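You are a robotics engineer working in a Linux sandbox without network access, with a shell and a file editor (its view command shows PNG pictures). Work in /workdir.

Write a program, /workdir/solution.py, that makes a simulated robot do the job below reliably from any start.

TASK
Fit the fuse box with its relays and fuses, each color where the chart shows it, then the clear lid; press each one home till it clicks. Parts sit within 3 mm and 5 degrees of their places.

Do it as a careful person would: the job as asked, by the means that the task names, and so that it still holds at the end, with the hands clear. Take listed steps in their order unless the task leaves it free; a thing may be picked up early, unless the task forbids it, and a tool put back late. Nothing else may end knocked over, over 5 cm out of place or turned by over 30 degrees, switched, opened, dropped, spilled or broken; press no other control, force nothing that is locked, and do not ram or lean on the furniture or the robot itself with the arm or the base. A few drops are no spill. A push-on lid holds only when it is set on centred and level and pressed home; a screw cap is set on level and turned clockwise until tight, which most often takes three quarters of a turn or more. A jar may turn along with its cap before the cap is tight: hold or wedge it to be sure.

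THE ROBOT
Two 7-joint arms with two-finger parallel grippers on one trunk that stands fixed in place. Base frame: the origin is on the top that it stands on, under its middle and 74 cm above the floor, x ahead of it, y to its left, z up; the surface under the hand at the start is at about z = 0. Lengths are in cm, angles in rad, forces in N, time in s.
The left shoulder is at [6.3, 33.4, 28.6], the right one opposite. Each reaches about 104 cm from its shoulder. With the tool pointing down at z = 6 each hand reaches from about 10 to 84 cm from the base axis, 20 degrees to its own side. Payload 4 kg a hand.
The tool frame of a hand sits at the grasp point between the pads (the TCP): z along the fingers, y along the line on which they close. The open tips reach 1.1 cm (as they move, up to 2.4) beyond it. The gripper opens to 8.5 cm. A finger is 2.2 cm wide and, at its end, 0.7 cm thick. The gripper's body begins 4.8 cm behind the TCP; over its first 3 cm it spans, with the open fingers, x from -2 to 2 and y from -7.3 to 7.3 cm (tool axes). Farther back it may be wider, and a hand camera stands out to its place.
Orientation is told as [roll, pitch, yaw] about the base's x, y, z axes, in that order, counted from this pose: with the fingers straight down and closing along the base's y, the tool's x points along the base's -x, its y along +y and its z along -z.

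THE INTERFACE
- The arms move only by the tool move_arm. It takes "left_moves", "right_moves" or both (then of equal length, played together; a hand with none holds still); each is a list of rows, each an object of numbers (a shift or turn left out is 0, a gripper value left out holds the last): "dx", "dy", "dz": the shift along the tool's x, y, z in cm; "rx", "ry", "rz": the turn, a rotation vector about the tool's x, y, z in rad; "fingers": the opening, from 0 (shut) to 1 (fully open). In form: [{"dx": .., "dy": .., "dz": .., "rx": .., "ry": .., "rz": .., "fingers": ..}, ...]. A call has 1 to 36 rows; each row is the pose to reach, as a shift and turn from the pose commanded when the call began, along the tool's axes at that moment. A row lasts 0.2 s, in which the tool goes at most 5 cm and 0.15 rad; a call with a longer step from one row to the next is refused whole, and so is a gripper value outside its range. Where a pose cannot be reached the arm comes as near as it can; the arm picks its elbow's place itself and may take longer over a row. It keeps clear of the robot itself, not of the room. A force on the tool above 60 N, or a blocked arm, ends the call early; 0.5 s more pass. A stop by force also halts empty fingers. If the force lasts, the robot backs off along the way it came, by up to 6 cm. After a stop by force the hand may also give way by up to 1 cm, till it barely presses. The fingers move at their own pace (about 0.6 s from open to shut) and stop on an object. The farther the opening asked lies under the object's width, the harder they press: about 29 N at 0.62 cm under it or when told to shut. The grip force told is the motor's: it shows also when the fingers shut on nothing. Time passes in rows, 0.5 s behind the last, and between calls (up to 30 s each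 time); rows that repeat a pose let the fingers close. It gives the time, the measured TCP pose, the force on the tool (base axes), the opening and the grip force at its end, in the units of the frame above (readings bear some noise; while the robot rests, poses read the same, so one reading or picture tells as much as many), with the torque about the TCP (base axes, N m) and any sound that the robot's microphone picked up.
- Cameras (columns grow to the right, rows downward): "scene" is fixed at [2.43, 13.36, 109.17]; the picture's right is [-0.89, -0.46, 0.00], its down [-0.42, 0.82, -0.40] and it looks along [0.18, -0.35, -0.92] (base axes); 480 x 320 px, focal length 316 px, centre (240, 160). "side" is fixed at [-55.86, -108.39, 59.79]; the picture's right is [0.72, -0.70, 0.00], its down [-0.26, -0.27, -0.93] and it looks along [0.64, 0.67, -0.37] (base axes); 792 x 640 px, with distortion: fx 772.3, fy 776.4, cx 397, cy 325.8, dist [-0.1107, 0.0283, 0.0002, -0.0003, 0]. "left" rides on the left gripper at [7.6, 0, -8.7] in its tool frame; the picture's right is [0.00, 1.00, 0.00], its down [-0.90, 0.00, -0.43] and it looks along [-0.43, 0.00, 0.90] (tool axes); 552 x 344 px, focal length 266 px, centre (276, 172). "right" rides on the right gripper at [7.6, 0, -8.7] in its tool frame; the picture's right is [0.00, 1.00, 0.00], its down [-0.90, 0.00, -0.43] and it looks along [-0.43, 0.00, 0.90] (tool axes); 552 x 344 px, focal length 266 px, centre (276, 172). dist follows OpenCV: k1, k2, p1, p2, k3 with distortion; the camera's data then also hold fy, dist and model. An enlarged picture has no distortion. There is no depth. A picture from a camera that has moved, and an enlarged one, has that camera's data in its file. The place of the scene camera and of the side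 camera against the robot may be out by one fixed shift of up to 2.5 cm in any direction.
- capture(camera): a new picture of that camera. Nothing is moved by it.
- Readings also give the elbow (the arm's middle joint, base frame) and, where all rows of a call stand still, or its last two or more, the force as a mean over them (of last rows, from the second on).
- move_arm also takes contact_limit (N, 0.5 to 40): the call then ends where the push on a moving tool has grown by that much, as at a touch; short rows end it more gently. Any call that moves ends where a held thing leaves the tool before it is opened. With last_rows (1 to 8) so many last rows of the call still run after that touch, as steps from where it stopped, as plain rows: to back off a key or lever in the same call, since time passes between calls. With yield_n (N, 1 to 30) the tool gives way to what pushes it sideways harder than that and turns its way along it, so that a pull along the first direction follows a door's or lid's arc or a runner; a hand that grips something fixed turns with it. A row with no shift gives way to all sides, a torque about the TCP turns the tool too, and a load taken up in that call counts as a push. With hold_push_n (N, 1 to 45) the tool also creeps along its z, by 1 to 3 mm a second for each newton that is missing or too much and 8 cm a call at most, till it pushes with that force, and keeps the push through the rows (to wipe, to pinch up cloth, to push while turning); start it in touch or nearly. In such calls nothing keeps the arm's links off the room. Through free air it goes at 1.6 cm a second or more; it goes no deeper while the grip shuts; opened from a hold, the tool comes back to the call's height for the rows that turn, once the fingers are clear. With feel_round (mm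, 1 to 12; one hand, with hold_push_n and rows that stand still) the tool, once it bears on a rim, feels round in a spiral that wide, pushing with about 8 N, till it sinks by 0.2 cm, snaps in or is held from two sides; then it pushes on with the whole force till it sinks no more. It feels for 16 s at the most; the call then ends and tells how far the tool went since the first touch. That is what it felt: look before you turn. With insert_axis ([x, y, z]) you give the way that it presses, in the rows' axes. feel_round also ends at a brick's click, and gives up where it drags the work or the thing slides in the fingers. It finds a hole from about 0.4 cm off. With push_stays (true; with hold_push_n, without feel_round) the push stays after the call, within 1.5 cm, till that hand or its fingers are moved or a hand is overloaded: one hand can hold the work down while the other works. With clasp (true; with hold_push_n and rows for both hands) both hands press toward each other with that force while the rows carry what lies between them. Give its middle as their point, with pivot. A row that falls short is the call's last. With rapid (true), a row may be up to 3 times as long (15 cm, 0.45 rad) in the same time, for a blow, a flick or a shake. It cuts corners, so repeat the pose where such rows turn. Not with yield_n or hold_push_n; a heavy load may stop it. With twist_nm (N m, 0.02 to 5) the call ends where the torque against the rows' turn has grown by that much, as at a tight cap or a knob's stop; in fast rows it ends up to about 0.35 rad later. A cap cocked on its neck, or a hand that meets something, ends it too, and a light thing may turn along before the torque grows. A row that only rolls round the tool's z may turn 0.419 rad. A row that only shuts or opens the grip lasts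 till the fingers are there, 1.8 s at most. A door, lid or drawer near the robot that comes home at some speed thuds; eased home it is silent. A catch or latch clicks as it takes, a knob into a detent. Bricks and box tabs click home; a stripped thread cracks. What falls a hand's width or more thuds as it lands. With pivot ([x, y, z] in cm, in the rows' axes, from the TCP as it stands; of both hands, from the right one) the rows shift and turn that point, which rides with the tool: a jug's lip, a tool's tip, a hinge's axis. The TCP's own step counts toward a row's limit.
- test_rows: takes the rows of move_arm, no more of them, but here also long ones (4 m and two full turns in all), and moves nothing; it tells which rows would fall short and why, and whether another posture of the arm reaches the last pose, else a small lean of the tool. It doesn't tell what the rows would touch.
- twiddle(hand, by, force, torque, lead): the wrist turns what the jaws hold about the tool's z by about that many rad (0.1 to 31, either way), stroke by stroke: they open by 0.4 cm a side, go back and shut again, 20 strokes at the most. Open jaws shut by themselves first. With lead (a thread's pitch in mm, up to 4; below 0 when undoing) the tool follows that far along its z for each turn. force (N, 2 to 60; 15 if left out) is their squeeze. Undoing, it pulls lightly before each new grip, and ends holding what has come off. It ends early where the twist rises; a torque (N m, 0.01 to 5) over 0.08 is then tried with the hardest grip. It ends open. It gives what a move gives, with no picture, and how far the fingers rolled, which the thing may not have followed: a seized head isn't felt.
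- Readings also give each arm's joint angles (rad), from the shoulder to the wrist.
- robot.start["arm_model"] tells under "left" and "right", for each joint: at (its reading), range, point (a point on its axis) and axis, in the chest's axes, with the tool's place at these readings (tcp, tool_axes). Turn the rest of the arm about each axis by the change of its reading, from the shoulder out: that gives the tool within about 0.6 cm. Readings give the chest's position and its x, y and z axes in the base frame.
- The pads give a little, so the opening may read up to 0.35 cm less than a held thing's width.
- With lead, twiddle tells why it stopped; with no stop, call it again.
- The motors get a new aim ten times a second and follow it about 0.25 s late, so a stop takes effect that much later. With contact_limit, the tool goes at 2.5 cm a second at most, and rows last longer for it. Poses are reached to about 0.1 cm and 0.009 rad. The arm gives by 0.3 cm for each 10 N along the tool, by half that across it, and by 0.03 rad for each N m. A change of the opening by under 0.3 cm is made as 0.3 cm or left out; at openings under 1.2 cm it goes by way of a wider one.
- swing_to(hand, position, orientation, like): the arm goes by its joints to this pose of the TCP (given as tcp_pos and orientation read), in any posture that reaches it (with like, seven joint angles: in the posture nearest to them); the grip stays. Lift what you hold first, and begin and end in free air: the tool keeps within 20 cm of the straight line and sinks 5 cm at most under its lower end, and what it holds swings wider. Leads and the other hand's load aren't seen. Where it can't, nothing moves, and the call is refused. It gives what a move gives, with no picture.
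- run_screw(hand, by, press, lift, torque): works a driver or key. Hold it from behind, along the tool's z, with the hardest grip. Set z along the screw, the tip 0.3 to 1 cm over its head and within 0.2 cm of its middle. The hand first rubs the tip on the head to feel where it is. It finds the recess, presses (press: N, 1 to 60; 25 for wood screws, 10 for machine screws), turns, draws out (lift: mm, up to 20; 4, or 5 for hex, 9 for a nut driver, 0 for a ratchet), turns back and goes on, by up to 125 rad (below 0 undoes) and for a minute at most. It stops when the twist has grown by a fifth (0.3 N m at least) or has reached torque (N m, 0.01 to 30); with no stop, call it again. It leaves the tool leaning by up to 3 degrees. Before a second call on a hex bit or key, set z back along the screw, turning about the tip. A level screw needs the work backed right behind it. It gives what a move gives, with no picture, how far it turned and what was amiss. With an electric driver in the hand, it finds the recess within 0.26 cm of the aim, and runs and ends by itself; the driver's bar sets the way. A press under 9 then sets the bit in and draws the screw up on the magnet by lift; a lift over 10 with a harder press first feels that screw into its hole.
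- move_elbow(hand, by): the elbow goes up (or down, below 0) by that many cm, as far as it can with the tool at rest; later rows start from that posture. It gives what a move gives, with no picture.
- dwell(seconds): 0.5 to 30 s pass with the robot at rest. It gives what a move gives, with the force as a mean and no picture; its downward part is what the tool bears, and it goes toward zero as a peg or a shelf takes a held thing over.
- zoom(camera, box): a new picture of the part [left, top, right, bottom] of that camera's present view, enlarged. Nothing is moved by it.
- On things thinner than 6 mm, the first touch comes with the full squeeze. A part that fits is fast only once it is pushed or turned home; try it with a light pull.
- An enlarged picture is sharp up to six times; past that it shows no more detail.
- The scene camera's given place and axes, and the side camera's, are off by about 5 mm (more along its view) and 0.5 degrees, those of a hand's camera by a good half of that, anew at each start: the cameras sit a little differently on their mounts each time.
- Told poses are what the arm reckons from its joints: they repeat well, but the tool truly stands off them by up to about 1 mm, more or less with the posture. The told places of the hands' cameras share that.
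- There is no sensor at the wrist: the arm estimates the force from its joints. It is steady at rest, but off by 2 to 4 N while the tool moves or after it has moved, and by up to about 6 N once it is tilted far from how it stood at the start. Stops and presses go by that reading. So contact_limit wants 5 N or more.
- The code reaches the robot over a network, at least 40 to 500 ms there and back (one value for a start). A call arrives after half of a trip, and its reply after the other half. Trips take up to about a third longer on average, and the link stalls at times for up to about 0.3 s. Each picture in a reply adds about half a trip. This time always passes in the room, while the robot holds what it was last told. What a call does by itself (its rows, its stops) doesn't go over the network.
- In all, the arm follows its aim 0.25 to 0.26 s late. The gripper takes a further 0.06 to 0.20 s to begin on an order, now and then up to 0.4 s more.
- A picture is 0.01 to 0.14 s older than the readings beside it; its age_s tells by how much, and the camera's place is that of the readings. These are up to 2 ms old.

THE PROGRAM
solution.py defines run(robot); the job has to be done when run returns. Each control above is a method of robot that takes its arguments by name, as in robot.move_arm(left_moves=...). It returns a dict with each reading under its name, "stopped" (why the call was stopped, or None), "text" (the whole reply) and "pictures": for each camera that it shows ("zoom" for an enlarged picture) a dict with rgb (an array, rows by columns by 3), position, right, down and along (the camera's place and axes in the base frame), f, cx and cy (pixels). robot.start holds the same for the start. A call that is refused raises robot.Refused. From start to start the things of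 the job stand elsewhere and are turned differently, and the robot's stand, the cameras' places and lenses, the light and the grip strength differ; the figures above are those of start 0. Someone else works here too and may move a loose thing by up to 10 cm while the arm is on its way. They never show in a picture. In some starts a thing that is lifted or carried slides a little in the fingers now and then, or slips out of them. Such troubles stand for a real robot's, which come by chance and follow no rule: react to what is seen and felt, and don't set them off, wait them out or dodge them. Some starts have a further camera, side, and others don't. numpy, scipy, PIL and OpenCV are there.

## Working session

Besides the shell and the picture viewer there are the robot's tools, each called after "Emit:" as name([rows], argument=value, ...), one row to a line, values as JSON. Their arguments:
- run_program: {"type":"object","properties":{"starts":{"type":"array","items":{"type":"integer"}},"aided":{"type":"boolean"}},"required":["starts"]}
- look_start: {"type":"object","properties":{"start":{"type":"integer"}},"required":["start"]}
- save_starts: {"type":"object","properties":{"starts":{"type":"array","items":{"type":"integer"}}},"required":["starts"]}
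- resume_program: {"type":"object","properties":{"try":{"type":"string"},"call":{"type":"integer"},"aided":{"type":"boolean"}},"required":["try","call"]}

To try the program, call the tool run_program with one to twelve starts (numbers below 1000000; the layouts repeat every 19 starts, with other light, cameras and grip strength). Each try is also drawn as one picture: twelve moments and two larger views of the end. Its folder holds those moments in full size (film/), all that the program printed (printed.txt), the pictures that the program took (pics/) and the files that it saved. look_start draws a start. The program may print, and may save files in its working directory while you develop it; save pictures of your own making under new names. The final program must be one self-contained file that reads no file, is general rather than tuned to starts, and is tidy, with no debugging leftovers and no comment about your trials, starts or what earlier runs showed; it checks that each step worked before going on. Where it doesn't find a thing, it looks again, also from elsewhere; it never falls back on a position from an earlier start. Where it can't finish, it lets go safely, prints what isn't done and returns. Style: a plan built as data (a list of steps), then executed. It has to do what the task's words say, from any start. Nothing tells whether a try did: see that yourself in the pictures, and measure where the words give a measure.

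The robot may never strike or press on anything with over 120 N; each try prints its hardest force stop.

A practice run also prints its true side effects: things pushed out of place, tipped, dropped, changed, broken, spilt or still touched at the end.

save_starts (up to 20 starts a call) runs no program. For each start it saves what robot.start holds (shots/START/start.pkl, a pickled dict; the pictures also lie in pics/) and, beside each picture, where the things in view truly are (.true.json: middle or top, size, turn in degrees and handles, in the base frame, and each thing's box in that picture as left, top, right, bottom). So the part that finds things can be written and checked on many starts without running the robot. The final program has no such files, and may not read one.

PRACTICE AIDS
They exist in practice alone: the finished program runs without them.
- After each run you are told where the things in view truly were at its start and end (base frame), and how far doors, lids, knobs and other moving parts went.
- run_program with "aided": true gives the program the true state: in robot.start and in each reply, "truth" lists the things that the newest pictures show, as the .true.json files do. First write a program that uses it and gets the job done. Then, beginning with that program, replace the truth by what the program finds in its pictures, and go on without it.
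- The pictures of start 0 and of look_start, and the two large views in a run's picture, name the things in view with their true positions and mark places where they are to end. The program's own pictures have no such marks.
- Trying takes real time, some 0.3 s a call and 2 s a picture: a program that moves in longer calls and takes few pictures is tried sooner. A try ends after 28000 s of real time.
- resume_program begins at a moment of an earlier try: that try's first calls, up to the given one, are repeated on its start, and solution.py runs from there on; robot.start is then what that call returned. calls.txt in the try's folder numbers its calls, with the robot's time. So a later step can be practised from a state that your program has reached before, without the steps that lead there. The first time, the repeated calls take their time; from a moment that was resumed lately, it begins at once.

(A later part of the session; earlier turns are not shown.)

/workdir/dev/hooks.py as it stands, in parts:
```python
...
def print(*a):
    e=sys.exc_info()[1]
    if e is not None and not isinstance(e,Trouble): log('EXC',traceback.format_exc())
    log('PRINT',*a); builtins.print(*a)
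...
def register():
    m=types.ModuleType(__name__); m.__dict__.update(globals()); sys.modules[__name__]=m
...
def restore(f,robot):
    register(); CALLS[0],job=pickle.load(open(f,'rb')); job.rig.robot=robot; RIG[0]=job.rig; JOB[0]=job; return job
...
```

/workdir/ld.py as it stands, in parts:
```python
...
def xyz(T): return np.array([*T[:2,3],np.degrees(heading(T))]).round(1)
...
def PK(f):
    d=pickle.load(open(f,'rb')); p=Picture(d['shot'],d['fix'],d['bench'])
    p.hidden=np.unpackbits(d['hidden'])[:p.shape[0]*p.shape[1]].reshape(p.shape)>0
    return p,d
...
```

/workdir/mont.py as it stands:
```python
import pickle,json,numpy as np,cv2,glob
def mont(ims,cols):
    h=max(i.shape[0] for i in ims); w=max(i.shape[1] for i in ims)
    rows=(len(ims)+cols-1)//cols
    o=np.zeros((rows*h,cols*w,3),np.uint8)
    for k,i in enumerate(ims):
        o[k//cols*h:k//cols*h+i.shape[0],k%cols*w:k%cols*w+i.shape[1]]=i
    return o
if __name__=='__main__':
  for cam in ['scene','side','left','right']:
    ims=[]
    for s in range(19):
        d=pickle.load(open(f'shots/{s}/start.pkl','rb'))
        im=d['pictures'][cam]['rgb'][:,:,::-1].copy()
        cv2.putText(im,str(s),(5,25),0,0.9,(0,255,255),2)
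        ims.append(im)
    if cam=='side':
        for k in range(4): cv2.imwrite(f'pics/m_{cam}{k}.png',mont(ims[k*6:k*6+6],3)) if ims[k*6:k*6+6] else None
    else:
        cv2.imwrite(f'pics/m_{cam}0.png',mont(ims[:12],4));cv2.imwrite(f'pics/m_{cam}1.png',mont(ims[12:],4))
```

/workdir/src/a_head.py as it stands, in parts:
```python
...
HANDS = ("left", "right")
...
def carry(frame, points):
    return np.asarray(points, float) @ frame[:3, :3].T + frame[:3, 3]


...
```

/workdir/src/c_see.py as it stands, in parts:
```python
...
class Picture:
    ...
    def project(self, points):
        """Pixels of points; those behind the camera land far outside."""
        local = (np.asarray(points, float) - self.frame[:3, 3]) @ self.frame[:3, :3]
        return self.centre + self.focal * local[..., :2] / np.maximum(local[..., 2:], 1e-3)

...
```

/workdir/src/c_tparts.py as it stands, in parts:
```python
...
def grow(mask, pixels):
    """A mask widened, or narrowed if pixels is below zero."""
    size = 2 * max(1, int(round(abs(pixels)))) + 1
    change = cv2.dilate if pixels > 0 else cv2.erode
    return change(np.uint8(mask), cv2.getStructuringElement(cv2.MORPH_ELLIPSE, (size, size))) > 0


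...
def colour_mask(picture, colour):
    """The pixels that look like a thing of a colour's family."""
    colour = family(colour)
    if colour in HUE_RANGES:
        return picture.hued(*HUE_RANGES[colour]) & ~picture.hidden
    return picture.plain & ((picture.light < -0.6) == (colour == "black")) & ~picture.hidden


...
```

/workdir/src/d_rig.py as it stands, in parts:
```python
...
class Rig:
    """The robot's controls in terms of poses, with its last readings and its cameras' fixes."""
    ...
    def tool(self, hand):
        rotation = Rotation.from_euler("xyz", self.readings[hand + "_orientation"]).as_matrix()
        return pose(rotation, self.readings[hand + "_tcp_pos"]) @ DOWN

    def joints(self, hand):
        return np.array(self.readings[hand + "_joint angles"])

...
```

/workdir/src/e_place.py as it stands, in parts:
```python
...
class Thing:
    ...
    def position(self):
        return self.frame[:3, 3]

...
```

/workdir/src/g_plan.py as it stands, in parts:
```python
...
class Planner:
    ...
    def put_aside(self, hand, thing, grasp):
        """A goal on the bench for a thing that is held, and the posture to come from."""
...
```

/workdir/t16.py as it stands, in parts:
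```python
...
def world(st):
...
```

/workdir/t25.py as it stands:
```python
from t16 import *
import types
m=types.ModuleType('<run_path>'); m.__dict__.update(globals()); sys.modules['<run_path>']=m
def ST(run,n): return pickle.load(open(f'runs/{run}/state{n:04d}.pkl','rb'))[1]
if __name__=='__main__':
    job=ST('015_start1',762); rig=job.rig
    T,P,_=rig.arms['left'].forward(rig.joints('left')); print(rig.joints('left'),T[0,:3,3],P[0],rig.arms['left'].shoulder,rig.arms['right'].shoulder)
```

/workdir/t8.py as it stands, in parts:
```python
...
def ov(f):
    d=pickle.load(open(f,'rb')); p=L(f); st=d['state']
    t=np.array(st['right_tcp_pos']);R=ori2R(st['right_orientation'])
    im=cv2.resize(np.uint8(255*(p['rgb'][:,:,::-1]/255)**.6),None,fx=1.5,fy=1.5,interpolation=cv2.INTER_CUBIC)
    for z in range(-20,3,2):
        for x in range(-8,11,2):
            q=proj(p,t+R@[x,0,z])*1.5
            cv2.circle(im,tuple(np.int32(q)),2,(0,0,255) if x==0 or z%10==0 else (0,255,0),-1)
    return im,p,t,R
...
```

```bash
cd /workdir && grep -n "fell short" runs/015_start4/log.txt | head -30; echo; awk 'NR>=1' runs/015_start4/log.txt | grep -n "" | sed -n '/\[3[2-7][0-9] /p' | cut -c1-220 | head -70; sed -n 335,372p runs/015_start4/calls.txt | cut -c1-260
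```

```text
101:[340 546s 377r] PRINT fit socket 3: the right hand did not get there: it fell short
102:[341 548s 378r] PRINT fit socket 3: the right hand did not get there: it fell short
103:[344 550s 381r] PRINT fit socket 3: the right hand did not get there: it fell short
104:[345 552s 382r] PRINT fit socket 3: the right hand did not get there: it fell short
105:[348 555s 385r] PRINT fit socket 3: the right hand did not get there: it fell short
106:[349 556s 386r] PRINT fit socket 3: the right hand did not get there: it fell short
107:[352 559s 389r] PRINT fit socket 3: the right hand did not get there: it fell short
108:[353 560s 391r] PRINT fit socket 3: the right hand did not get there: it fell short
110:[356 563s 393r] PRINT fit socket 4: the right hand did not get there: it fell short
111:[357 565s 394r] PRINT fit socket 4: the right hand did not get there: it fell short
112:[360 568s 397r] PRINT fit socket 4: the right hand did not get there: it fell short
113:[361 569s 398r] PRINT fit socket 4: the right hand did not get there: it fell short
114:[364 572s 401r] PRINT fit socket 4: the right hand did not get there: it fell short
115:[365 573s 402r] PRINT fit socket 4: the right hand did not get there: it fell short
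116:[368 576s 405r] PRINT fit socket 4: the right hand did not get there: it fell short
117:[369 578s 406r] PRINT fit socket 4: the right hand did not get there: it fell short
119:[372 581s 408r] PRINT fit socket 5: the right hand did not get there: it fell short
120:[373 582s 409r] PRINT fit socket 5: the right hand did not get there: it fell short
121:[376 585s 413r] PRINT fit socket 5: the right hand did not get there: it fell short
122:[377 586s 414r] PRINT fit socket 5: the right hand did not get there: it fell short
123:[380 589s 416r] PRINT fit socket 5: the right hand did not get there: it fell short
124:[381 591s 417r] PRINT fit socket 5: the right hand did not get there: it fell short
125:[384 594s 420r] PRINT fit socket 5: the right hand did not get there: it fell short
126:[385 595s 421r] PRINT fit socket 5: the right hand did not get there: it fell short
128:[388 598s 424r] PRINT fit socket 6: the right hand did not get there: it fell short
129:[389 600s 425r] PRINT fit socket 6: the right hand did not get there: it fell short
130:[392 602s 427r] PRINT fit socket 6: the right hand did not get there: it fell short
131:[393 604s 428r] PRINT fit socket 6: the right hand did not get there: it fell short

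93:[321 505s 354r]   measure orange fit=0.00 certain=False False
94:[324 508s 356r]   measure orange fit=0.00 certain=False False
95:[324 508s 356r] PRINT fit socket 2: the orange relay is not to be made out
96:[324 508s 356r] STEP fit socket 3
97:[327 512s 359r]   measure white fit=0.47 certain=True | true white relay d=[-0.01  0.02  0.  ] zz=1.000 xx=1.000 tilt=90
98:[327 512s 360r] MOVE white relay [17.09 26.58  1.2 ] right -> [30.   6.   1.2] side cost 5.3 slant 0.00 w 3.0
99:[333 534s 370r]   measure white fit=0.56 certain=True | true white relay d=[0.01 0.05 0.  ] zz=1.000 xx=1.000 tilt=90
100:[335 538s 372r]   lower 8 h=-0.05 calls=1
101:[340 546s 377r] PRINT fit socket 3: the right hand did not get there: it fell short
102:[341 548s 378r] PRINT fit socket 3: the right hand did not get there: it fell short
103:[344 550s 381r] PRINT fit socket 3: the right hand did not get there: it fell short
104:[345 552s 382r] PRINT fit socket 3: the right hand did not get there: it fell short
105:[348 555s 385r] PRINT fit socket 3: the right hand did not get there: it fell short
106:[349 556s 386r] PRINT fit socket 3: the right hand did not get there: it fell short
107:[352 559s 389r] PRINT fit socket 3: the right hand did not get there: it fell short
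108:[353 560s 391r] PRINT fit socket 3: the right hand did not get there: it fell short
109:[353 560s 391r] STEP fit socket 4
110:[356 563s 393r] PRINT fit socket 4: the right hand did not get there: it fell short
111:[357 565s 394r] PRINT fit socket 4: the right hand did not get there: it fell short
112:[360 568s 397r] PRINT fit socket 4: the right hand did not get there: it fell short
113:[361 569s 398r] PRINT fit socket 4: the right hand did not get there: it fell short
114:[364 572s 401r] PRINT fit socket 4: the right hand did not get there: it fell short
115:[365 573s 402r] PRINT fit socket 4: the right hand did not get there: it fell short
116:[368 576s 405r] PRINT fit socket 4: the right hand did not get there: it fell short
117:[369 578s 406r] PRINT fit socket 4: the right hand did not get there: it fell short
118:[369 578s 406r] STEP fit socket 5
119:[372 581s 408r] PRINT fit socket 5: the right hand did not get there: it fell short
120:[373 582s 409r] PRINT fit socket 5: the right hand did not get there: it fell short
121:[376 585s 413r] PRINT fit socket 5: the right hand did not get there: it fell short
122:[377 586s 414r] PRINT fit socket 5: the right hand did not get there: it fell short
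335 538.2 s move_arm
336 539.9 s move_arm
337 541.8 s move_arm
338 544.3 s swing_to
339 544.5 s capture
340 546.1 s move_arm
341 547.6 s move_arm
342 548.7 s swing_to
343 548.8 s capture
344 550.5 s move_arm
345 551.9 s move_arm
346 553.0 s swing_to
347 553.1 s capture
348 554.7 s move_arm
349 556.1 s move_arm
350 557.3 s swing_to
351 557.4 s capture
352 559.1 s move_arm
353 560.5 s move_arm
354 561.6 s swing_to
355 561.8 s capture
356 563.4 s move_arm
357 564.8 s move_arm
358 565.9 s swing_to
359 566.0 s capture
360 567.7 s move_arm
361 569.1 s move_arm
362 570.2 s swing_to
363 570.4 s capture
364 572.0 s move_arm
365 573.4 s move_arm
366 574.6 s swing_to
367 574.7 s capture
368 576.3 s move_arm
369 577.8 s move_arm
370 578.9 s swing_to
371 579.0 s capture
372 580.6 s move_arm
```

```bash
cd /workdir && cat > t28.py <<'E'
from t25 import *
for n in (353,369,385):
    job=ST('015_start4',n); rig=job.rig; h='right'
    print(n,rig.joints(h),rig.tool(h)[:3,3],rig.readings['right_orientation'],rig.readings['right_contact_force'],rig.readings['right_elbow'])
    print(rig.readings['text'][:900])
    print(rig.arms[h].low,rig.arms[h].high, job.worker.way_out)
    g,p=job.planner.put_aside(h,job.place.load.thing,job.place.load.grasp); print(g[:3,3],p, (g@np.linalg.inv(job.place.load.grasp.held)))
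E
python3 t28.py; grep -n "" runs/015_start4/log.txt | sed -n '131,175p' | cut -c1-200
```

```text
353 [ 1.028  0.562  0.023  1.747 -0.017  0.834 -2.044] [29.98  5.84 12.1 ] [0.002, 0.0, 2.096] [-0.4, 1.4, -2.0] [18.02, -14.11, 64.21]
time_s: 560.5
left_tcp_pos: [19.18, 49.37, 37.49]
left_orientation: [-0.004, 0.002, -0.745]
left_contact_force: [1.2, 0.8, 0.8]
left_ft_torque: [-0.15, -0.01, 0.06]
left_width: 4.2
left_grasp_force: 0.1
left_joint angles: [-0.874, -0.248, 0.014, 1.848, 0.005, 1.545, -1.508]
left_elbow: [-1.0, 25.4, 69.39]
right_tcp_pos: [29.98, 5.84, 12.1]
right_orientation: [0.002, 0.0, 2.096]
right_contact_force: [-0.4, 1.4, -2.0]
right_ft_torque: [-0.23, 0.04, 0.14]
right_width: 3.0
right_grasp_force: 24.9
right_joint angles: [1.028, 0.562, 0.023, 1.747, -0.017, 0.834, -2.044]
right_elbow: [18.02, -14.11, 64.21]
right joints allow a turn about the tool's z of: [1.92, -6.109]
chest position: [-0.02, 0.0, 28.59]
chest axes: [[1.0, 0.0, 0.0], [0.0, 1.0, 0.0], [0.0, 0.0, 1.0]]
[-3.054 -2.199 -3.054  0.035 -3.054 -2.042 -3.054] [3.054 2.199 3.054 2.531 3.054 2.042 3.054] None
[30.   6.   1.2] [ 1.015  0.551  0.     1.734 -0.     0.857 -2.062] [[ 0.5   -0.866 -0.    30.016]
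 [-0.866 -0.5    0.     5.973]
 [ 0.     0.    -1.     2.88 ]
 [ 0.     0.     0.     1.   ]]
369 [ 1.033  0.56   0.028  1.745 -0.023  0.838 -2.04 ] [29.99  5.88 12.22] [0.002, 0.0, 2.096] [0.7, 0.0, -2.1] [17.89, -14.11, 64.2]
time_s: 577.8
left_tcp_pos: [19.18, 49.37, 37.49]
left_orientation: [-0.004, 0.002, -0.745]
left_contact_force: [1.2, 0.9, 0.7]
left_ft_torque: [-0.13, -0.01, 0.05]
left_width: 4.2
left_grasp_force: 0.0
left_joint angles: [-0.874, -0.248, 0.014, 1.848, 0.005, 1.545, -1.508]
left_elbow: [-1.0, 25.4, 69.39]
right_tcp_pos: [29.99, 5.88, 12.22]
right_orientation: [0.002, 0.0, 2.096]
right_contact_force: [0.7, 0.0, -2.1]
right_ft_torque: [-0.13, 0.08, 0.2]
right_width: 3.0
right_grasp_force: 25.1
right_joint angles: [1.033, 0.56, 0.028, 1.745, -0.023, 0.838, -2.04]
right_elbow: [17.89, -14.11, 64.2]
right joints allow a turn about the tool's z of: [1.92, -6.109]
chest position: [-0.02, 0.0, 28.59]
chest axes: [[1.0, 0.0, 0.0], [0.0, 1.0, 0.0], [0.0, 0.0, 1.0]]
[-3.054 -2.199 -3.054  0.035 -3.054 -2.042 -3.054] [3.054 2.199 3.054 2.531 3.054 2.042 3.054] None
[30.   6.   1.2] [ 1.015  0.551  0.     1.734 -0.     0.857 -2.062] [[ 0.5   -0.866 -0.    30.016]
 [-0.866 -0.5    0.     5.973]
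 [ 0.     0.    -1.     2.88 ]
 [ 0.     0.     0.     1.   ]]
385 [ 1.038  0.557  0.035  1.744 -0.026  0.841 -2.037] [29.96  5.9  12.38] [0.002, -0.002, 2.096] [-0.1, 0.3, -1.2] [17.8, -14.11, 64.29]
time_s: 595.1
left_tcp_pos: [19.18, 49.37, 37.49]
left_orientation: [-0.004, 0.002, -0.745]
left_contact_force: [1.3, 0.8, 0.8]
left_ft_torque: [-0.15, 0.01, 0.06]
left_width: 4.2
left_grasp_force: 0.0
left_joint angles: [-0.874, -0.248, 0.014, 1.848, 0.005, 1.545, -1.508]
left_elbow: [-1.0, 25.4, 69.39]
right_tcp_pos: [29.96, 5.9, 12.38]
right_orientation: [0.002, -0.002, 2.096]
right_contact_force: [-0.1, 0.3, -1.2]
right_ft_torque: [-0.21, -0.08, 0.13]
right_width: 3.0
right_grasp_force: 25.2
right_joint angles: [1.038, 0.557, 0.035, 1.744, -0.026, 0.841, -2.037]
right_elbow: [17.8, -14.11, 64.29]
right joints allow a turn about the tool's z of: [1.92, -6.109]
chest position: [-0.02, 0.0, 28.59]
chest axes: [[1.0, 0.0, 0.0], [0.0, 1.0, 0.0], [0.0, 0.0, 1.0]]
[-3.054 -2.199 -3.054  0.035 -3.054 -2.042 -3.054] [3.054 2.199 3.054 2.531 3.054 2.042 3.054] None
[30.   6.   1.2] [ 1.015  0.551  0.     1.734 -0.     0.857 -2.062] [[ 0.5   -0.866 -0.    30.016]
 [-0.866 -0.5    0.     5.973]
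 [ 0.     0.    -1.     2.88 ]
 [ 0.     0.     0.     1.   ]]
131:[393 604s 428r] PRINT fit socket 6: the right hand did not get there: it fell short
132:[395 605s 430r]   note new [('orange', 30.6, 6.1, 1.4)] gone [] moved []
133:[395 605s 430r] PRINT fit socket 6: the spot for the white relay is no longer free
134:[399 615s 438r]   lower 5 h=-0.04 calls=1
135:[404 620s 442r]   measure pink fit=0.71 certain=False | true pink fuse d=[-0.07  0.06  0.  ] zz=1.000 xx=1.000 tilt=90
136:[407 625s 445r]   measure pink fit=0.72 certain=True | true pink fuse d=[-0.01  0.11  0.  ] zz=1.000 xx=1.000 tilt=90
137:[407 625s 446r] MOVE pink fuse [40.29 10.31  0.7 ] right -> [42.  15.   0.7] side cost 2.1 slant 0.00 w 1.7
138:[411 630s 449r]   measure pink fit=0.77 certain=False | true pink fuse d=[-0.04  0.11  0.  ] zz=1.000 xx=1.000 tilt=90
139:[413 634s 451r]   lower 8 h=-0.03 calls=1
140:[419 647s 462r]   lower 5 h=0.43 calls=1
141:[421 650s 464r] MOVE pink fuse [42.  15.   0.7] right -> [42.   15.    1.45] up cost 4.3 slant 0.78 w 1.7
142:[425 664s 471r]   measure pink fit=0.67 certain=False | true pink fuse d=[-0.05  0.08  0.  ] zz=1.000 xx=1.000 tilt=90
143:[427 668s 473r]   lower 8 h=0.06 calls=1
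144:[429 671s 475r]   refused swing_to swing_to was refused: it found no way there; nothing moved
145:[434 688s 487r]   lower 5 h=0.32 calls=1
146:[436 691s 490r] MOVE pink fuse [42.   15.    1.45] right -> [28.79 30.66  4.25] up cost 1.1 slant 0.00 w 1.7
147:[440 698s 494r]   measure pink fit=0.82 certain=True | true pink fuse d=[-0.02  0.09 -0.05] zz=1.000 xx=-1.000 tilt=0
148:[442 702s 495r]   lower 8 h=0.01 calls=1
149:[447 710s 503r]   box [-0.02 -0.01] 0.01  | true pink fuse d=[-0.32 -0.03 -0.05] zz=1.000 xx=1.000 tilt=0
150:[449 714s 506r]   lower 6 h=1.21 calls=1
151:[450 721s 512r]   heard snap
152:[450 721s 512r]   stopped stopped in row 2 (right hand): it sank and bears again, or is held from two sides; the commanded pose is now the measured one
153:[450 721s 512r]   push 24 went [ 0.3  -0.12  1.25] z 6.8 w 1.71 True
154:[452 724s 514r] STEP fit socket 7
155:[455 727s 517r]   measure red fit=0.69 certain=False | true red fuse d=[0.   0.13 0.  ] zz=-1.000 xx=-1.000 tilt=90
156:[458 731s 520r]   measure red fit=0.65 certain=True | true red fuse d=[-0.03  0.07  0.  ] zz=1.000 xx=1.000 tilt=90
157:[458 731s 520r] MOVE red fuse [14.27  6.87  0.7 ] right -> [42.  15.   0.7] side cost 2.7 slant 0.00 w 1.7
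158:[462 739s 526r]   measure red fit=0.76 certain=False | true red fuse d=[-0.02  0.11  0.  ] zz=1.000 xx=1.000 tilt=90
159:[464 743s 528r]   lower 8 h=0.00 calls=1
160:[470 755s 539r]   lower 5 h=0.34 calls=1
161:[472 758s 541r] MOVE red fuse [42.  15.   0.7] right -> [42.   15.    1.45] up cost 3.4 slant 0.78 w 1.7
162:[476 767s 546r]   measure red fit=0.72 certain=False | true red fuse d=[-0.04  0.13  0.  ] zz=-1.000 xx=-1.000 tilt=90
163:[478 771s 548r]   lower 8 h=-0.06 calls=1
164:[480 774s 550r]   refused swing_to swing_to was refused: it found no way there; nothing moved
165:[485 791s 562r]   lower 5 h=0.25 calls=1
166:[487 795s 564r] MOVE red fuse [42.   15.    1.45] right -> [28.79 27.06  4.25] up cost 1.1 slant 0.00 w 1.7
167:[491 802s 568r]   measure red fit=0.71 certain=True | true red fuse d=[-0.    0.22 -0.05] zz=1.000 xx=-1.000 tilt=0
168:[493 806s 570r]   lower 8 h=0.01 calls=1
169:[498 813s 576r]   box [-0.02  0.  ] -0.0  | true red fuse d=[-0.33  0.02  0.01] zz=1.000 xx=1.000 tilt=0
170:[500 818s 579r]   lower 6 h=1.20 calls=1
171:[501 825s 584r]   heard snap
172:[501 825s 584r]   stopped stopped in row 2 (right hand): it sank and bears again, or is held from two sides; the commanded pose is now the measured one
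173:[501 825s 584r]   push 24 went [ 0.35 -0.09  1.23] z 6.81 w 1.71 True
174:[503 828s 585r] STEP fit socket 8
175:[505 831s 587r]   note new [('gray', 39.7, -16.8, 1.4)] gone [] moved []
```

```bash
cd /workdir && cat > dev/r1.py <<'E'
def run(robot):
    job=restore('/workdir/runs/015_start4/state0353.pkl',robot); rig=job.rig; h='right'
    rig.readings=robot.start
    def show(r): print(r['text'].split('left_tcp_pos')[0][:400], r.get('right_tcp_pos'), r.get('right_joint angles'), r.get('right_elbow'),r['text'][-400:] if 'left_tcp_pos' not in r else [l for l in r['text'].split('\n') if ':' not in l[:30] or 'short' in l or 'note' in l])
    print(robot.start['text'][-700:])
    show(robot.test_rows(right_moves=[{'dz':2},{'dz':4},{'dz':6}]))
    show(robot.test_rows(right_moves=[{'dz':-2},{'dz':-4},{'dz':-6}]))
    show(robot.test_rows(right_moves=[{'dx':2},{'dx':4},{'dx':6}]))
    show(robot.test_rows(right_moves=[{'dx':-2},{'dx':-4},{'dx':-6}]))
    r=robot.move_arm(right_moves=[{'dz':2},{'dz':4},{'dz':6}]); show(r); print(r['text'][-500:])
E
./mk dev/hooks.py dev/r1.py
```

```text
(no output)
```

Emit:
resume_program(try="015_start4", call=339)

```text
start 4: the program ran to its end; ended at 546 s after 5 calls; force stops 0; side effects: relay is still touched; picture: runs/016_start4/film.png
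truly, at the start (base frame, cm): green fuse middle [16.0, 16.9, 0.7], turned 54.0 degrees; pink fuse middle [26.0, -3.8, 0.7], turned 96.0 degrees; red fuse middle [14.3, 6.8, 0.7], turned -2.0 degrees; blue fuse middle [39.4, -16.1, 0.7], turned -16.0 degrees; yellow fuse middle [23.3, 12.5, 0.7], turned -110.0 degrees; blue fuse middle [39.1, 4.8, 0.7], turned -50.0 degrees; pink fuse middle [40.3, 10.2, 0.7], turned 110.0 degrees; yellow fuse middle [18.5, 10.6, 0.7], turned 92.0 degrees; red fuse middle [34.0, -6.3, 0.7], turned 48.0 degrees; green fuse middle [28.6, -21.5, 0.7], turned 86.0 degrees; gray relay middle [22.7, 49.6, 1.2], turned 125.0 degrees; orange relay middle [12.4, 64.5, 1.2], turned 141.0 degrees; white relay middle [16.8, 27.0, 1.2], turned 34.0 degrees; gray relay middle [25.8, 61.6, 1.2], turned -53.0 degrees; clear lid middle [50.3, 61.1, 2.9], turned -124.0 degrees; fuse chart middle [58.7, 22.7, 13.3], turned -88.0 degrees
truly, at the end (base frame, cm): green fuse middle [16.0, 16.9, 0.7], turned 54.0 degrees; pink fuse middle [26.0, -3.8, 0.7], turned 96.0 degrees; red fuse middle [14.3, 6.8, 0.7], turned -2.0 degrees; blue fuse middle [39.4, -16.1, 0.7], turned -16.0 degrees; yellow fuse middle [23.3, 12.5, 0.7], turned -110.0 degrees; blue fuse middle [39.1, 4.8, 0.7], turned -50.0 degrees; pink fuse middle [40.3, 10.2, 0.7], turned 110.0 degrees; yellow fuse middle [18.5, 10.6, 0.7], turned 92.0 degrees; red fuse middle [34.0, -6.3, 0.7], turned 48.0 degrees; green fuse middle [28.6, -21.5, 0.7], turned 86.0 degrees; gray relay middle [33.5, 34.2, 4.8], turned -90.0 degrees; orange relay middle [30.0, 6.0, 1.8], turned -60.0 degrees; white relay middle [29.8, 6.5, 5.2], turned 30.0 degrees; gray relay middle [25.8, 61.6, 1.2],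 turned -53.0 degrees; clear lid middle [50.3, 61.1, 2.9], turned -124.0 degrees; fuse chart middle [58.7, 22.7, 13.3], turned -88.0 degrees
taken
every row is in reach None None None every row is in reach
every row is in reach None None None every row is in reach
every row is in reach None None None every row is in reach
every row is in reach None None None every row is in reach
time_s: 546.4
 [30.04, 5.99, 6.93] [1.025, 0.653, 0.014, 1.792, -0.016, 0.693, -2.051] [19.7, -11.41, 62.0] ["right joints allow a turn about the tool's z of: [1.92, -6.109]"]
06]
left_elbow: [-1.0, 25.39, 69.4]
right_tcp_pos: [30.04, 5.99, 6.93]
right_orientation: [-0.002, -0.004, 2.091]
right_contact_force: [-0.5, 1.0, 0.8]
right_ft_torque: [-0.38, -0.05, 0.21]
right_width: 3.0
right_grasp_force: 24.9
right_joint angles: [1.025, 0.653, 0.014, 1.792, -0.016, 0.693, -2.051]
right_elbow: [19.7, -11.41, 62.0]
right joints allow a turn about the tool's z of: [1.92, -6.109]
chest position: [-0.02, 0.0, 28.59]
chest axes: [[1.0, 0.0, 0.0], [0.0, 1.0, 0.0], [0.0, 0.0, 1.0]]
```

```bash
cd /workdir && cat > t29.py <<'E'
from t16 import *
for st in range(19):
    rig,place,things,sc=world(st)
    inv=np.linalg.inv(place.box); P=carry(inv,[t.position for t in things])
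    sh=carry(inv,[a.shoulder for a in rig.arms.values()])
    print(st,'box',xyz(place.box),'chart',xyz(inv@place.chart),'things x',P[:,0].min().round(),P[:,0].max().round(),'y',P[:,1].min().round(),P[:,1].max().round(),'sh',sh[:,:2].round().tolist(),'minx base',min(t.position[0] for t in things).round(), 'tcp',[rig.tool(h)[:3,3].round().tolist() for h in HANDS])
E
python3 t29.py
```

```text
0 box [ 28.9  -7.5 -91.1] chart [ 4.9 31.3 -2.9] things x -30.0 50.0 y -17.0 16.0 sh [[-40.0, -24.0], [26.0, -22.0]] minx base 11.0 tcp [[54.0, -5.0, 34.0], [35.0, -52.0, 36.0]]
1 box [ 23.8  -7.8 -88.9] chart [10.5 24.2 -4.1] things x -30.0 47.0 y -22.0 16.0 sh [[-41.0, -17.0], [25.0, -18.0]] minx base 2.0 tcp [[38.0, -0.0, 26.0], [46.0, -48.0, 29.0]]
2 box [ 18.7  17.1 -90.8] chart [ 5.7 32.4  6.8] things x -36.0 41.0 y -16.0 21.0 sh [[-16.0, -13.0], [50.0, -12.0]] minx base 2.0 tcp [[49.0, 24.0, 30.0], [45.0, -11.0, 27.0]]
3 box [ 52.8   6.8 179.2] chart [ 5.6 28.   0.8] things x -30.0 43.0 y -23.0 21.0 sh [[47.0, -26.0], [46.0, 40.0]] minx base 10.0 tcp [[49.0, 39.0, 28.0], [38.0, -3.0, 29.0]]
4 box [ 28.6  26.  -86.3] chart [ 5.2 29.9 -1.7] things x -40.0 47.0 y -15.0 24.0 sh [[-8.0, -22.0], [57.0, -26.0]] minx base 13.0 tcp [[47.0, 38.0, 28.0], [37.0, -9.0, 33.0]]
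5 box [ 52.5   6.4 178.5] chart [  5.4  35.1 -10.5] things x -38.0 37.0 y -26.0 19.0 sh [[47.0, -25.0], [46.0, 41.0]] minx base 15.0 tcp [[41.0, 21.0, 35.0], [43.0, -17.0, 34.0]]
6 box [ 23.5   2.3 -89.3] chart [11.7 30.8 13.3] things x -31.0 36.0 y -25.0 20.0 sh [[-31.0, -17.0], [35.0, -18.0]] minx base -2.0 tcp [[37.0, -5.0, 28.0], [46.0, -49.0, 32.0]]
7 box [ 23.1  -7.7 -91.8] chart [  5.2  35.  -12.2] things x -35.0 44.0 y -21.0 24.0 sh [[-40.0, -18.0], [26.0, -16.0]] minx base 3.0 tcp [[37.0, -5.0, 28.0], [47.0, -49.0, 35.0]]
8 box [ 52.    6.4 179.3] chart [10.8 33.5  2.7] things x -39.0 51.0 y -24.0 16.0 sh [[46.0, -26.0], [46.0, 40.0]] minx base 1.0 tcp [[54.0, 37.0, 28.0], [45.0, -9.0, 32.0]]
9 box [  51.5    6.2 -176.1] chart [ 0.8 34.   3.1] things x -35.0 44.0 y -26.0 17.0 sh [[44.0, -30.0], [48.0, 36.0]] minx base 8.0 tcp [[47.0, 26.0, 28.0], [43.0, -16.0, 35.0]]
10 box [ 52.7   6.6 178.5] chart [-5.1 34.9 -2.5] things x -39.0 46.0 y -20.0 20.0 sh [[47.0, -25.0], [46.0, 41.0]] minx base 6.0 tcp [[43.0, 33.0, 33.0], [37.0, -6.0, 35.0]]
11 box [  51.8    6.6 -177.5] chart [  7.3  35.3 -13.5] things x -44.0 41.0 y -21.0 14.0 sh [[45.0, -28.0], [48.0, 38.0]] minx base 10.0 tcp [[45.0, 31.0, 29.0], [44.0, -13.0, 30.0]]
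12 box [ 52.3   6.1 178.9] chart [-4.  31.6  4.1] things x -33.0 41.0 y -25.0 11.0 sh [[47.0, -26.0], [46.0, 40.0]] minx base 11.0 tcp [[48.0, 40.0, 26.0], [38.0, -3.0, 35.0]]
13 box [ 28.4  -7.2 -89.3] chart [ 5.5 32.  -1.7] things x -43.0 46.0 y -24.0 18.0 sh [[-40.0, -22.0], [26.0, -23.0]] minx base 4.0 tcp [[54.0, 3.0, 34.0], [45.0, -42.0, 31.0]]
14 box [ 52.7   6.3 177.5] chart [ 7.1 33.4 -5.5] things x -38.0 34.0 y -23.0 16.0 sh [[48.0, -25.0], [45.0, 41.0]] minx base 20.0 tcp [[49.0, 40.0, 33.0], [37.0, -8.0, 35.0]]
15 box [ 28.7  15.9 -87.5] chart [ 10.9  34.  -12.5] things x -41.0 50.0 y -21.0 17.0 sh [[-18.0, -22.0], [48.0, -25.0]] minx base 9.0 tcp [[49.0, 35.0, 26.0], [37.0, -4.0, 35.0]]
16 box [ 23.5  -7.4 -93.2] chart [  2.9  35.2 -10.8] things x -46.0 45.0 y -22.0 15.0 sh [[-39.0, -20.0], [27.0, -16.0]] minx base 1.0 tcp [[54.0, -2.0, 33.0], [41.0, -48.0, 27.0]]
17 box [ 28.4   2.9 -90.7] chart [13.5 34.1 16.7] things x -47.0 42.0 y -21.0 17.0 sh [[-30.0, -23.0], [36.0, -22.0]] minx base 8.0 tcp [[54.0, 8.0, 33.0], [42.0, -41.0, 36.0]]
18 box [ 28.6   6.2 -88.2] chart [ 3.9 31.5 -3.8] things x -47.0 40.0 y -11.0 18.0 sh [[-27.0, -22.0], [38.0, -24.0]] minx base 17.0 tcp [[46.0, 3.0, 36.0], [40.0, -36.0, 33.0]]
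```

```bash
cd /workdir && grep -n -B6 "did not close" runs/015_start4/log.txt | cut -c1-200 | head -40; echo ......; grep -n -B7 "did not close" runs/015_start1/log.txt | cut -c1-200 | head -40; echo .....; grep -n -B4 "blue fuse is not to be" runs/015_start1/log.txt | cut -c1-200; ls runs/015_start1/*.pkl | xargs -n1 basename | tr '\n' ' '
```

```text
18-[80 160s 104r] STEP fit socket 1
19-[83 164s 108r]   measure gray fit=0.55 certain=True | true gray relay d=[-0.   -0.08  0.  ] zz=1.000 xx=1.000 tilt=90
20-[83 164s 108r] MOVE gray relay [23.13 49.83  1.2 ] left -> [30.    6.    2.33] up cost 3.8 slant 0.87 w 3.0
21-[86 170s 112r]   note new [('red', -5.0, 60.9, 0.8), ('blue', -5.7, 53.1, 0.8)] gone [] moved []
22-[87 170s 113r]   measure gray fit=0.66 certain=True | true gray relay d=[-0.  -0.1  0. ] zz=1.000 xx=1.000 tilt=90
23-[89 175s 115r]   lower 8 h=-0.04 calls=1
24:[91 178s 117r] PRINT fit socket 1: the fingers did not close on the gray relay
--
280-[751 1315s 920r]   push 24 went [-0.01  0.08  1.06] z 6.8 w 1.68 True
281-[753 1318s 922r] STEP fit socket 14
282-[756 1320s 925r]   measure green fit=0.67 certain=True | true green fuse d=[0.07 0.08 0.  ] zz=1.000 xx=1.000 tilt=90
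283-[756 1320s 926r] MOVE green fuse [16.07 16.98  0.7 ] right -> [30.  -6.   0.7] side cost 4.7 slant 0.00 w 2.9
284-[760 1327s 930r]   measure green fit=0.75 certain=False | true green fuse d=[0.05 0.09 0.  ] zz=1.000 xx=1.000 tilt=90
285-[762 1330s 932r]   lower 8 h=0.01 calls=1
286:[764 1333s 934r] PRINT fit socket 14: the fingers did not close on the green fuse
287-[768 1338s 939r]   measure green fit=0.68 certain=True | true green fuse d=[0.04 0.05 0.  ] zz=1.000 xx=1.000 tilt=90
288-[768 1338s 940r] MOVE green fuse [16.14 16.95  0.7 ] right -> [30.  -6.   0.7] side cost 4.7 slant 0.00 w 2.9
289-[771 1345s 943r]   note new [('gray', 7.3, -2.6, 1.4)] gone [] moved []
290-[772 1345s 944r]   measure green fit=0.74 certain=False | true green fuse d=[0.01 0.1  0.  ] zz=1.000 xx=1.000 tilt=90
291-[774 1348s 946r]   lower 8 h=-0.06 calls=1
292:[776 1351s 948r] PRINT fit socket 14: the fingers did not close on the green fuse
293-[779 1356s 952r]   note new [('gray', 26.7, -4.1, 1.4)] gone [('gray', -6.1, 24.0, 1.4)] moved []
294-[780 1356s 953r]   measure green fit=0.66 certain=True | true green fuse d=[0.03 0.06 0.  ] zz=1.000 xx=1.000 tilt=90
295-[780 1356s 953r] MOVE green fuse [16.23 16.96  0.7 ] right -> [39.   9.   0.7] side cost 4.8 slant 0.00 w 2.9
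296-[784 1363s 957r]   measure green fit=0.75 certain=False | true green fuse d=[-0.03  0.05  0.  ] zz=1.000 xx=1.000 tilt=90
297-[786 1367s 959r]   lower 8 h=-0.04 calls=1
298:[788 1370s 961r] PRINT fit socket 14: the fingers did not close on the green fuse
299-[791 1376s 966r]   note new [] gone [('gray', 7.3, -2.6, 1.4)] moved []
300-[792 1376s 967r]   measure green fit=0.77 certain=False | true green fuse d=[0.05 0.04 0.  ] zz=1.000 xx=1.000 tilt=90
301-[795 1379s 970r]   measure green fit=0.72 certain=True | true green fuse d=[0.08 0.05 0.  ] zz=1.000 xx=1.000 tilt=90
302-[795 1379s 971r] MOVE green fuse [16.28 16.95  0.7 ] right -> [39.   9.   0.7] side cost 4.9 slant 0.00 w 2.9
303-[799 1386s 976r]   measure green fit=0.74 certain=False | true green fuse d=[0.04 0.05 0.  ] zz=1.000 xx=1.000 tilt=90
304-[801 1390s 978r]   lower 8 h=-0.03 calls=1
305:[803 1393s 980r] PRINT fit socket 14: the fingers did not close on the green fuse
306-[806 1398s 985r]   note new [('gray', 23.8, 0.9, 1.4)] gone [] moved []
307-[807 1398s 985r]   measure green fit=0.68 certain=True | true green fuse d=[-0.01  0.05  0.  ] zz=1.000 xx=1.000 tilt=90
308-[807 1398s 986r] MOVE green fuse [16.29 16.95  0.7 ] right -> [39.   9.   0.7] side cost 4.8 slant 0.00 w 2.9
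309-[811 1405s 991r]   measure green fit=0.75 certain=False | true green fuse d=[0.02 0.05 0.  ] zz=1.000 xx=1.000 tilt=90
310-[813 1409s 993r]   lower 8 h=-0.03 calls=1
311:[815 1411s 995r] PRINT fit socket 14: the fingers did not close on the green fuse
......
14-[56 121s 81r]   note new [('blue', 39.9, -48.3, 0.8)] gone [] moved []
15-[58 121s 82r]   note new [('green', 30.4, -55.5, 0.8)] gone [] moved []
16-[63 121s 84r] STEP fit socket 1
17-[67 138s 92r]   measure gray fit=0.62 certain=True | true gray relay d=[-0.04 -0.12  0.  ] zz=1.000 xx=1.000 tilt=90
18-[67 138s 92r] MOVE gray relay [6.56 8.01 1.2 ] right -> [18.  12.   1.2] side cost 6.0 slant 0.25 w 3.5999999999999996
19-[72 146s 98r]   measure gray fit=0.65 certain=True | true gray relay d=[-0.03 -0.13  0.  ] zz=1.000 xx=1.000 tilt=90
20-[74 150s 100r]   lower 8 h=-0.03 calls=1
21:[76 154s 103r] PRINT fit socket 1: the fingers did not close on the gray relay
--
118-[296 676s 442r]   stopped stopped in row 2 (right hand): it sank and bears again, or is held from two sides; the commanded pose is now the measured one
119-[296 676s 442r]   push 24 went [ 0.05 -0.02  0.76] z 7.12 w 2.99 True
120-[298 679s 444r] STEP fit socket 5
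121-[301 683s 447r]   measure green fit=0.63 certain=True | true green fuse d=[-0.02 -0.08  0.  ] zz=1.000 xx=1.000 tilt=90
122-[301 683s 449r] MOVE green fuse [ 23.98 -48.68   0.7 ] right -> [21.  15.   0.7] side cost 6.7 slant 0.40 w 2.9
123-[305 689s 453r]   measure green fit=0.82 certain=False | true green fuse d=[-0.05 -0.07  0.  ] zz=-1.000 xx=-1.000 tilt=90
124-[307 693s 455r]   lower 8 h=-0.01 calls=1
125:[309 695s 456r] PRINT fit socket 5: the fingers did not close on the green fuse
.....
204-[494 1052s 700r] STEP fit socket 8
205-[498 1057s 704r]   measure blue fit=0.76 certain=True | true blue fuse d=[-0.05 -0.08  0.  ] zz=1.000 xx=1.000 tilt=90
206-[498 1057s 706r] MOVE blue fuse [ 32.75 -34.98   0.7 ] right -> [15.   15.    1.45] up cost 4.7 slant 0.72 w 1.7
207-[503 1069s 713r]   measure blue fit=0.00 certain=False False
208:[503 1069s 713r] PRINT fit socket 8: the blue fuse is not to be made out
209-[508 1077s 718r]   measure blue fit=0.74 certain=False | true blue fuse d=[-0.07 -0.09  0.  ] zz=-1.000 xx=-1.000 tilt=90
210-[511 1081s 722r]   measure blue fit=0.72 certain=True | true blue fuse d=[-0.05 -0.08  0.  ] zz=1.000 xx=1.000 tilt=90
211-[511 1081s 724r] MOVE blue fuse [ 32.75 -34.98   0.7 ] right -> [15.   15.    1.45] up cost 4.7 slant 0.72 w 1.7
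212-[516 1092s 729r]   measure blue fit=0.00 certain=False False
213:[516 1092s 729r] PRINT fit socket 8: the blue fuse is not to be made out
214-[521 1100s 734r]   measure blue fit=0.74 certain=False | true blue fuse d=[-0.04 -0.1   0.  ] zz=-1.000 xx=-1.000 tilt=90
215-[524 1104s 737r]   measure blue fit=0.73 certain=True | true blue fuse d=[-0.06 -0.06  0.  ] zz=1.000 xx=1.000 tilt=90
216-[524 1104s 739r] MOVE blue fuse [ 32.74 -34.96   0.7 ] right -> [15.   15.    1.45] up cost 4.7 slant 0.72 w 1.7
217-[529 1116s 744r]   measure blue fit=0.00 certain=False False
218:[529 1116s 744r] PRINT fit socket 8: the blue fuse is not to be made out
meas0229.pkl meas0232.pkl meas0305.pkl meas0316.pkl meas0356.pkl meas0359.pkl meas0421.pkl meas0424.pkl meas0427.pkl meas0503.pkl meas0508.pkl meas0516.pkl meas0521.pkl meas0529.pkl meas0589.pkl meas0612.pkl meas0664.pkl meas0680.pkl meas0766.pkl meas0774.pkl note0092.pkl note0126.pkl note0129.pkl note0154.pkl note0168.pkl note0208.pkl note0214.pkl note0238.pkl note0257.pkl note0271.pkl note0285.pkl note0292.pkl note0346.pkl note0380.pkl note0385.pkl note0397.pkl note0404.pkl note0411.pkl note0448.pkl note0452.pkl note0467.pkl note0481.pkl note0533.pkl note0555.pkl note0569.pkl note0595.pkl note0625.pkl note0695.pkl note0792.pkl state0000.pkl state0005.pkl state0006.pkl state0021.pkl state0038.pkl state0044.pkl state0063.pkl state0152.pkl state0206.pkl state0251.pkl state0298.pkl state0378.pkl state0446.pkl state0494.pkl state0582.pkl state0660.pkl state0708.pkl state0744.pkl state0762.pkl state0820.pkl state0859.pkl state0884.pkl 
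```

```bash
cd /workdir && cat > t30.py <<'E'
from ld import *
ims=[]
for f in sys.argv[1:]:
    p,d=PK(f); im=p.rgb.copy(); im[p.hidden]=im[p.hidden]//2+np.array([60,0,60],np.uint8)
    if 'point' in d: cv2.circle(im,tuple(int(v) for v in p.project(d['point'])),5,(255,255,0),1)
    m=colour_mask(p,d['colour']); e=m&~grow(m,-1); im[e]=(0,255,0); ims.append(im); print(f,p.bench)
show(ims,3,sc=.8)
E
python3 t30.py runs/015_start1/meas0503.pkl runs/015_start1/meas0508.pkl runs/015_start1/meas0516.pkl runs/015_start4/meas0321.pkl
cat > dev/r1.py <<'E'
def run(robot):
    register(); rig=Rig(robot) if 'arm_model' in robot.start else None
    for f in (0,0,0.5,0):
        r=robot.move_arm(right_moves=[{'fingers':f}]*2); builtins.print(r['right_width'],r['right_grasp_force'],r['right_tcp_pos'],r['right_contact_force'])
    r=robot.move_arm(right_moves=[{'dz':-2},{'dz':-4}]); builtins.print(r['right_width'],r['right_grasp_force'],r['right_tcp_pos'],r['right_contact_force'])
    # out of reach: is the commanded pose reset?
    r=robot.move_arm(right_moves=[{'dz':-4*i} for i in range(1,36)]); builtins.print(r['stopped'],r['right_tcp_pos'],r['text'][:300],r['text'][-300:])
    r=robot.move_arm(right_moves=[{'dz':2}]); builtins.print(r['stopped'],r['right_tcp_pos'])
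E
./mk dev/hooks.py dev/r1.py
```

```text
runs/015_start1/meas0503.pkl (array([ 0.092, -0.141], dtype=float32), np.float32(5.1124053))
runs/015_start1/meas0508.pkl (array([ 0.111, -0.2  ], dtype=float32), np.float32(4.909154))
runs/015_start1/meas0516.pkl (array([ 0.092, -0.142], dtype=float32), np.float32(5.0423822))
runs/015_start4/meas0321.pkl (array([ 0.149, -0.3  ], dtype=float32), np.float32(5.3073826))
```

Emit:
resume_program(try="015_start4", call=762)

```text
start 4: the program ran to its end; ended at 1340 s after 7 calls; force stops 0; side effects: fuse is still touched; picture: runs/017_start4/film.png
truly, at the start (base frame, cm): green fuse middle [16.0, 16.9, 0.7], turned 54.0 degrees; pink fuse middle [26.0, -3.8, 0.7], turned 96.0 degrees; red fuse middle [14.3, 6.8, 0.7], turned -2.0 degrees; blue fuse middle [39.4, -16.1, 0.7], turned -16.0 degrees; yellow fuse middle [23.3, 12.5, 0.7], turned -110.0 degrees; blue fuse middle [39.1, 4.8, 0.7], turned -50.0 degrees; pink fuse middle [40.3, 10.2, 0.7], turned 110.0 degrees; yellow fuse middle [18.5, 10.6, 0.7], turned 92.0 degrees; red fuse middle [34.0, -6.3, 0.7], turned 48.0 degrees; green fuse middle [28.6, -21.5, 0.7], turned 86.0 degrees; gray relay middle [22.7, 49.6, 1.2], turned 125.0 degrees; orange relay middle [12.4, 64.5, 1.2], turned 141.0 degrees; white relay middle [16.8, 27.0, 1.2], turned 34.0 degrees; gray relay middle [25.8, 61.6, 1.2], turned -53.0 degrees; clear lid middle [50.3, 61.1, 2.9], turned -124.0 degrees; fuse chart middle [58.7, 22.7, 13.3], turned -88.0 degrees
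truly, at the end (base frame, cm): green fuse middle [16.0, 16.8, 43.2], turned 54.0 degrees; pink fuse middle [24.4, 30.6, 4.2], turned -90.0 degrees; red fuse middle [28.8, 27.0, 4.2], turned -90.0 degrees; blue fuse middle [24.4, 34.2, 4.2], turned -90.0 degrees; yellow fuse middle [24.4, 27.0, 4.2], turned -90.0 degrees; blue fuse middle [28.8, 23.4, 4.2], turned 90.0 degrees; pink fuse middle [28.8, 30.6, 4.2], turned -90.0 degrees; yellow fuse middle [28.8, 19.8, 4.2], turned -91.0 degrees; red fuse middle [24.4, 23.4, 4.2], turned -91.0 degrees; green fuse middle [28.6, -21.5, 0.7], turned 86.0 degrees; gray relay middle [33.5, 34.2, 4.8], turned -90.0 degrees; orange relay middle [30.3, 6.6, 1.8], turned -60.0 degrees; white relay middle [45.1, -5.5, 1.2], turned 0.0 degrees; gray relay middle [25.8, 61.6, 1.2], turned -53.0 degrees; clear lid middle [50.3, 61.1, 2.9], turned -124.0 degrees
3.27 24.8 [16.05, 17.0, 2.53] [-0.5, 0.9, 1.4]
3.27 25.7 [16.05, 17.0, 2.53] [-0.5, 1.0, 1.5]
4.29 0.1 [16.05, 17.0, 2.52] [-0.4, 1.0, 0.9]
3.27 25.0 [16.05, 17.0, 2.54] [-0.4, 0.8, 1.2]
3.27 24.9 [16.02, 16.95, 6.55] [0.3, 0.9, -0.9]
None [16.05, 16.95, 47.02] time_s: 1338.8
left_tcp_pos: [19.11, 49.36, 37.5]
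left_orientation: [0.0, -0.004, -0.74]
left_contact_force: [-0.9, 0.1, 0.6]
left_ft_torque: [-0.09, -0.22, 0.08]
left_width: 2.4
left_grasp_force: 0.1
left_joint angles: [-0.873, -0.253, 0.023, 1.852, 0.003, 1.543, -1.506]
left_elbow: [-1.19, 25.28,  out of reach, approached as far as the arm can: row 11 (row 11: joint 6 at its end (1 is at the shoulder); short by 3.5 cm and 0.0 rad)
right joints allow a turn about the tool's z of: [3.316, -2.967]
chest position: [-0.02, 0.0, 28.59]
chest axes: [[1.0, 0.0, 0.0], [0.0, 1.0, 0.0], [0.0, 0.0, 1.0]]
None [15.95, 16.93, 45.07]
```

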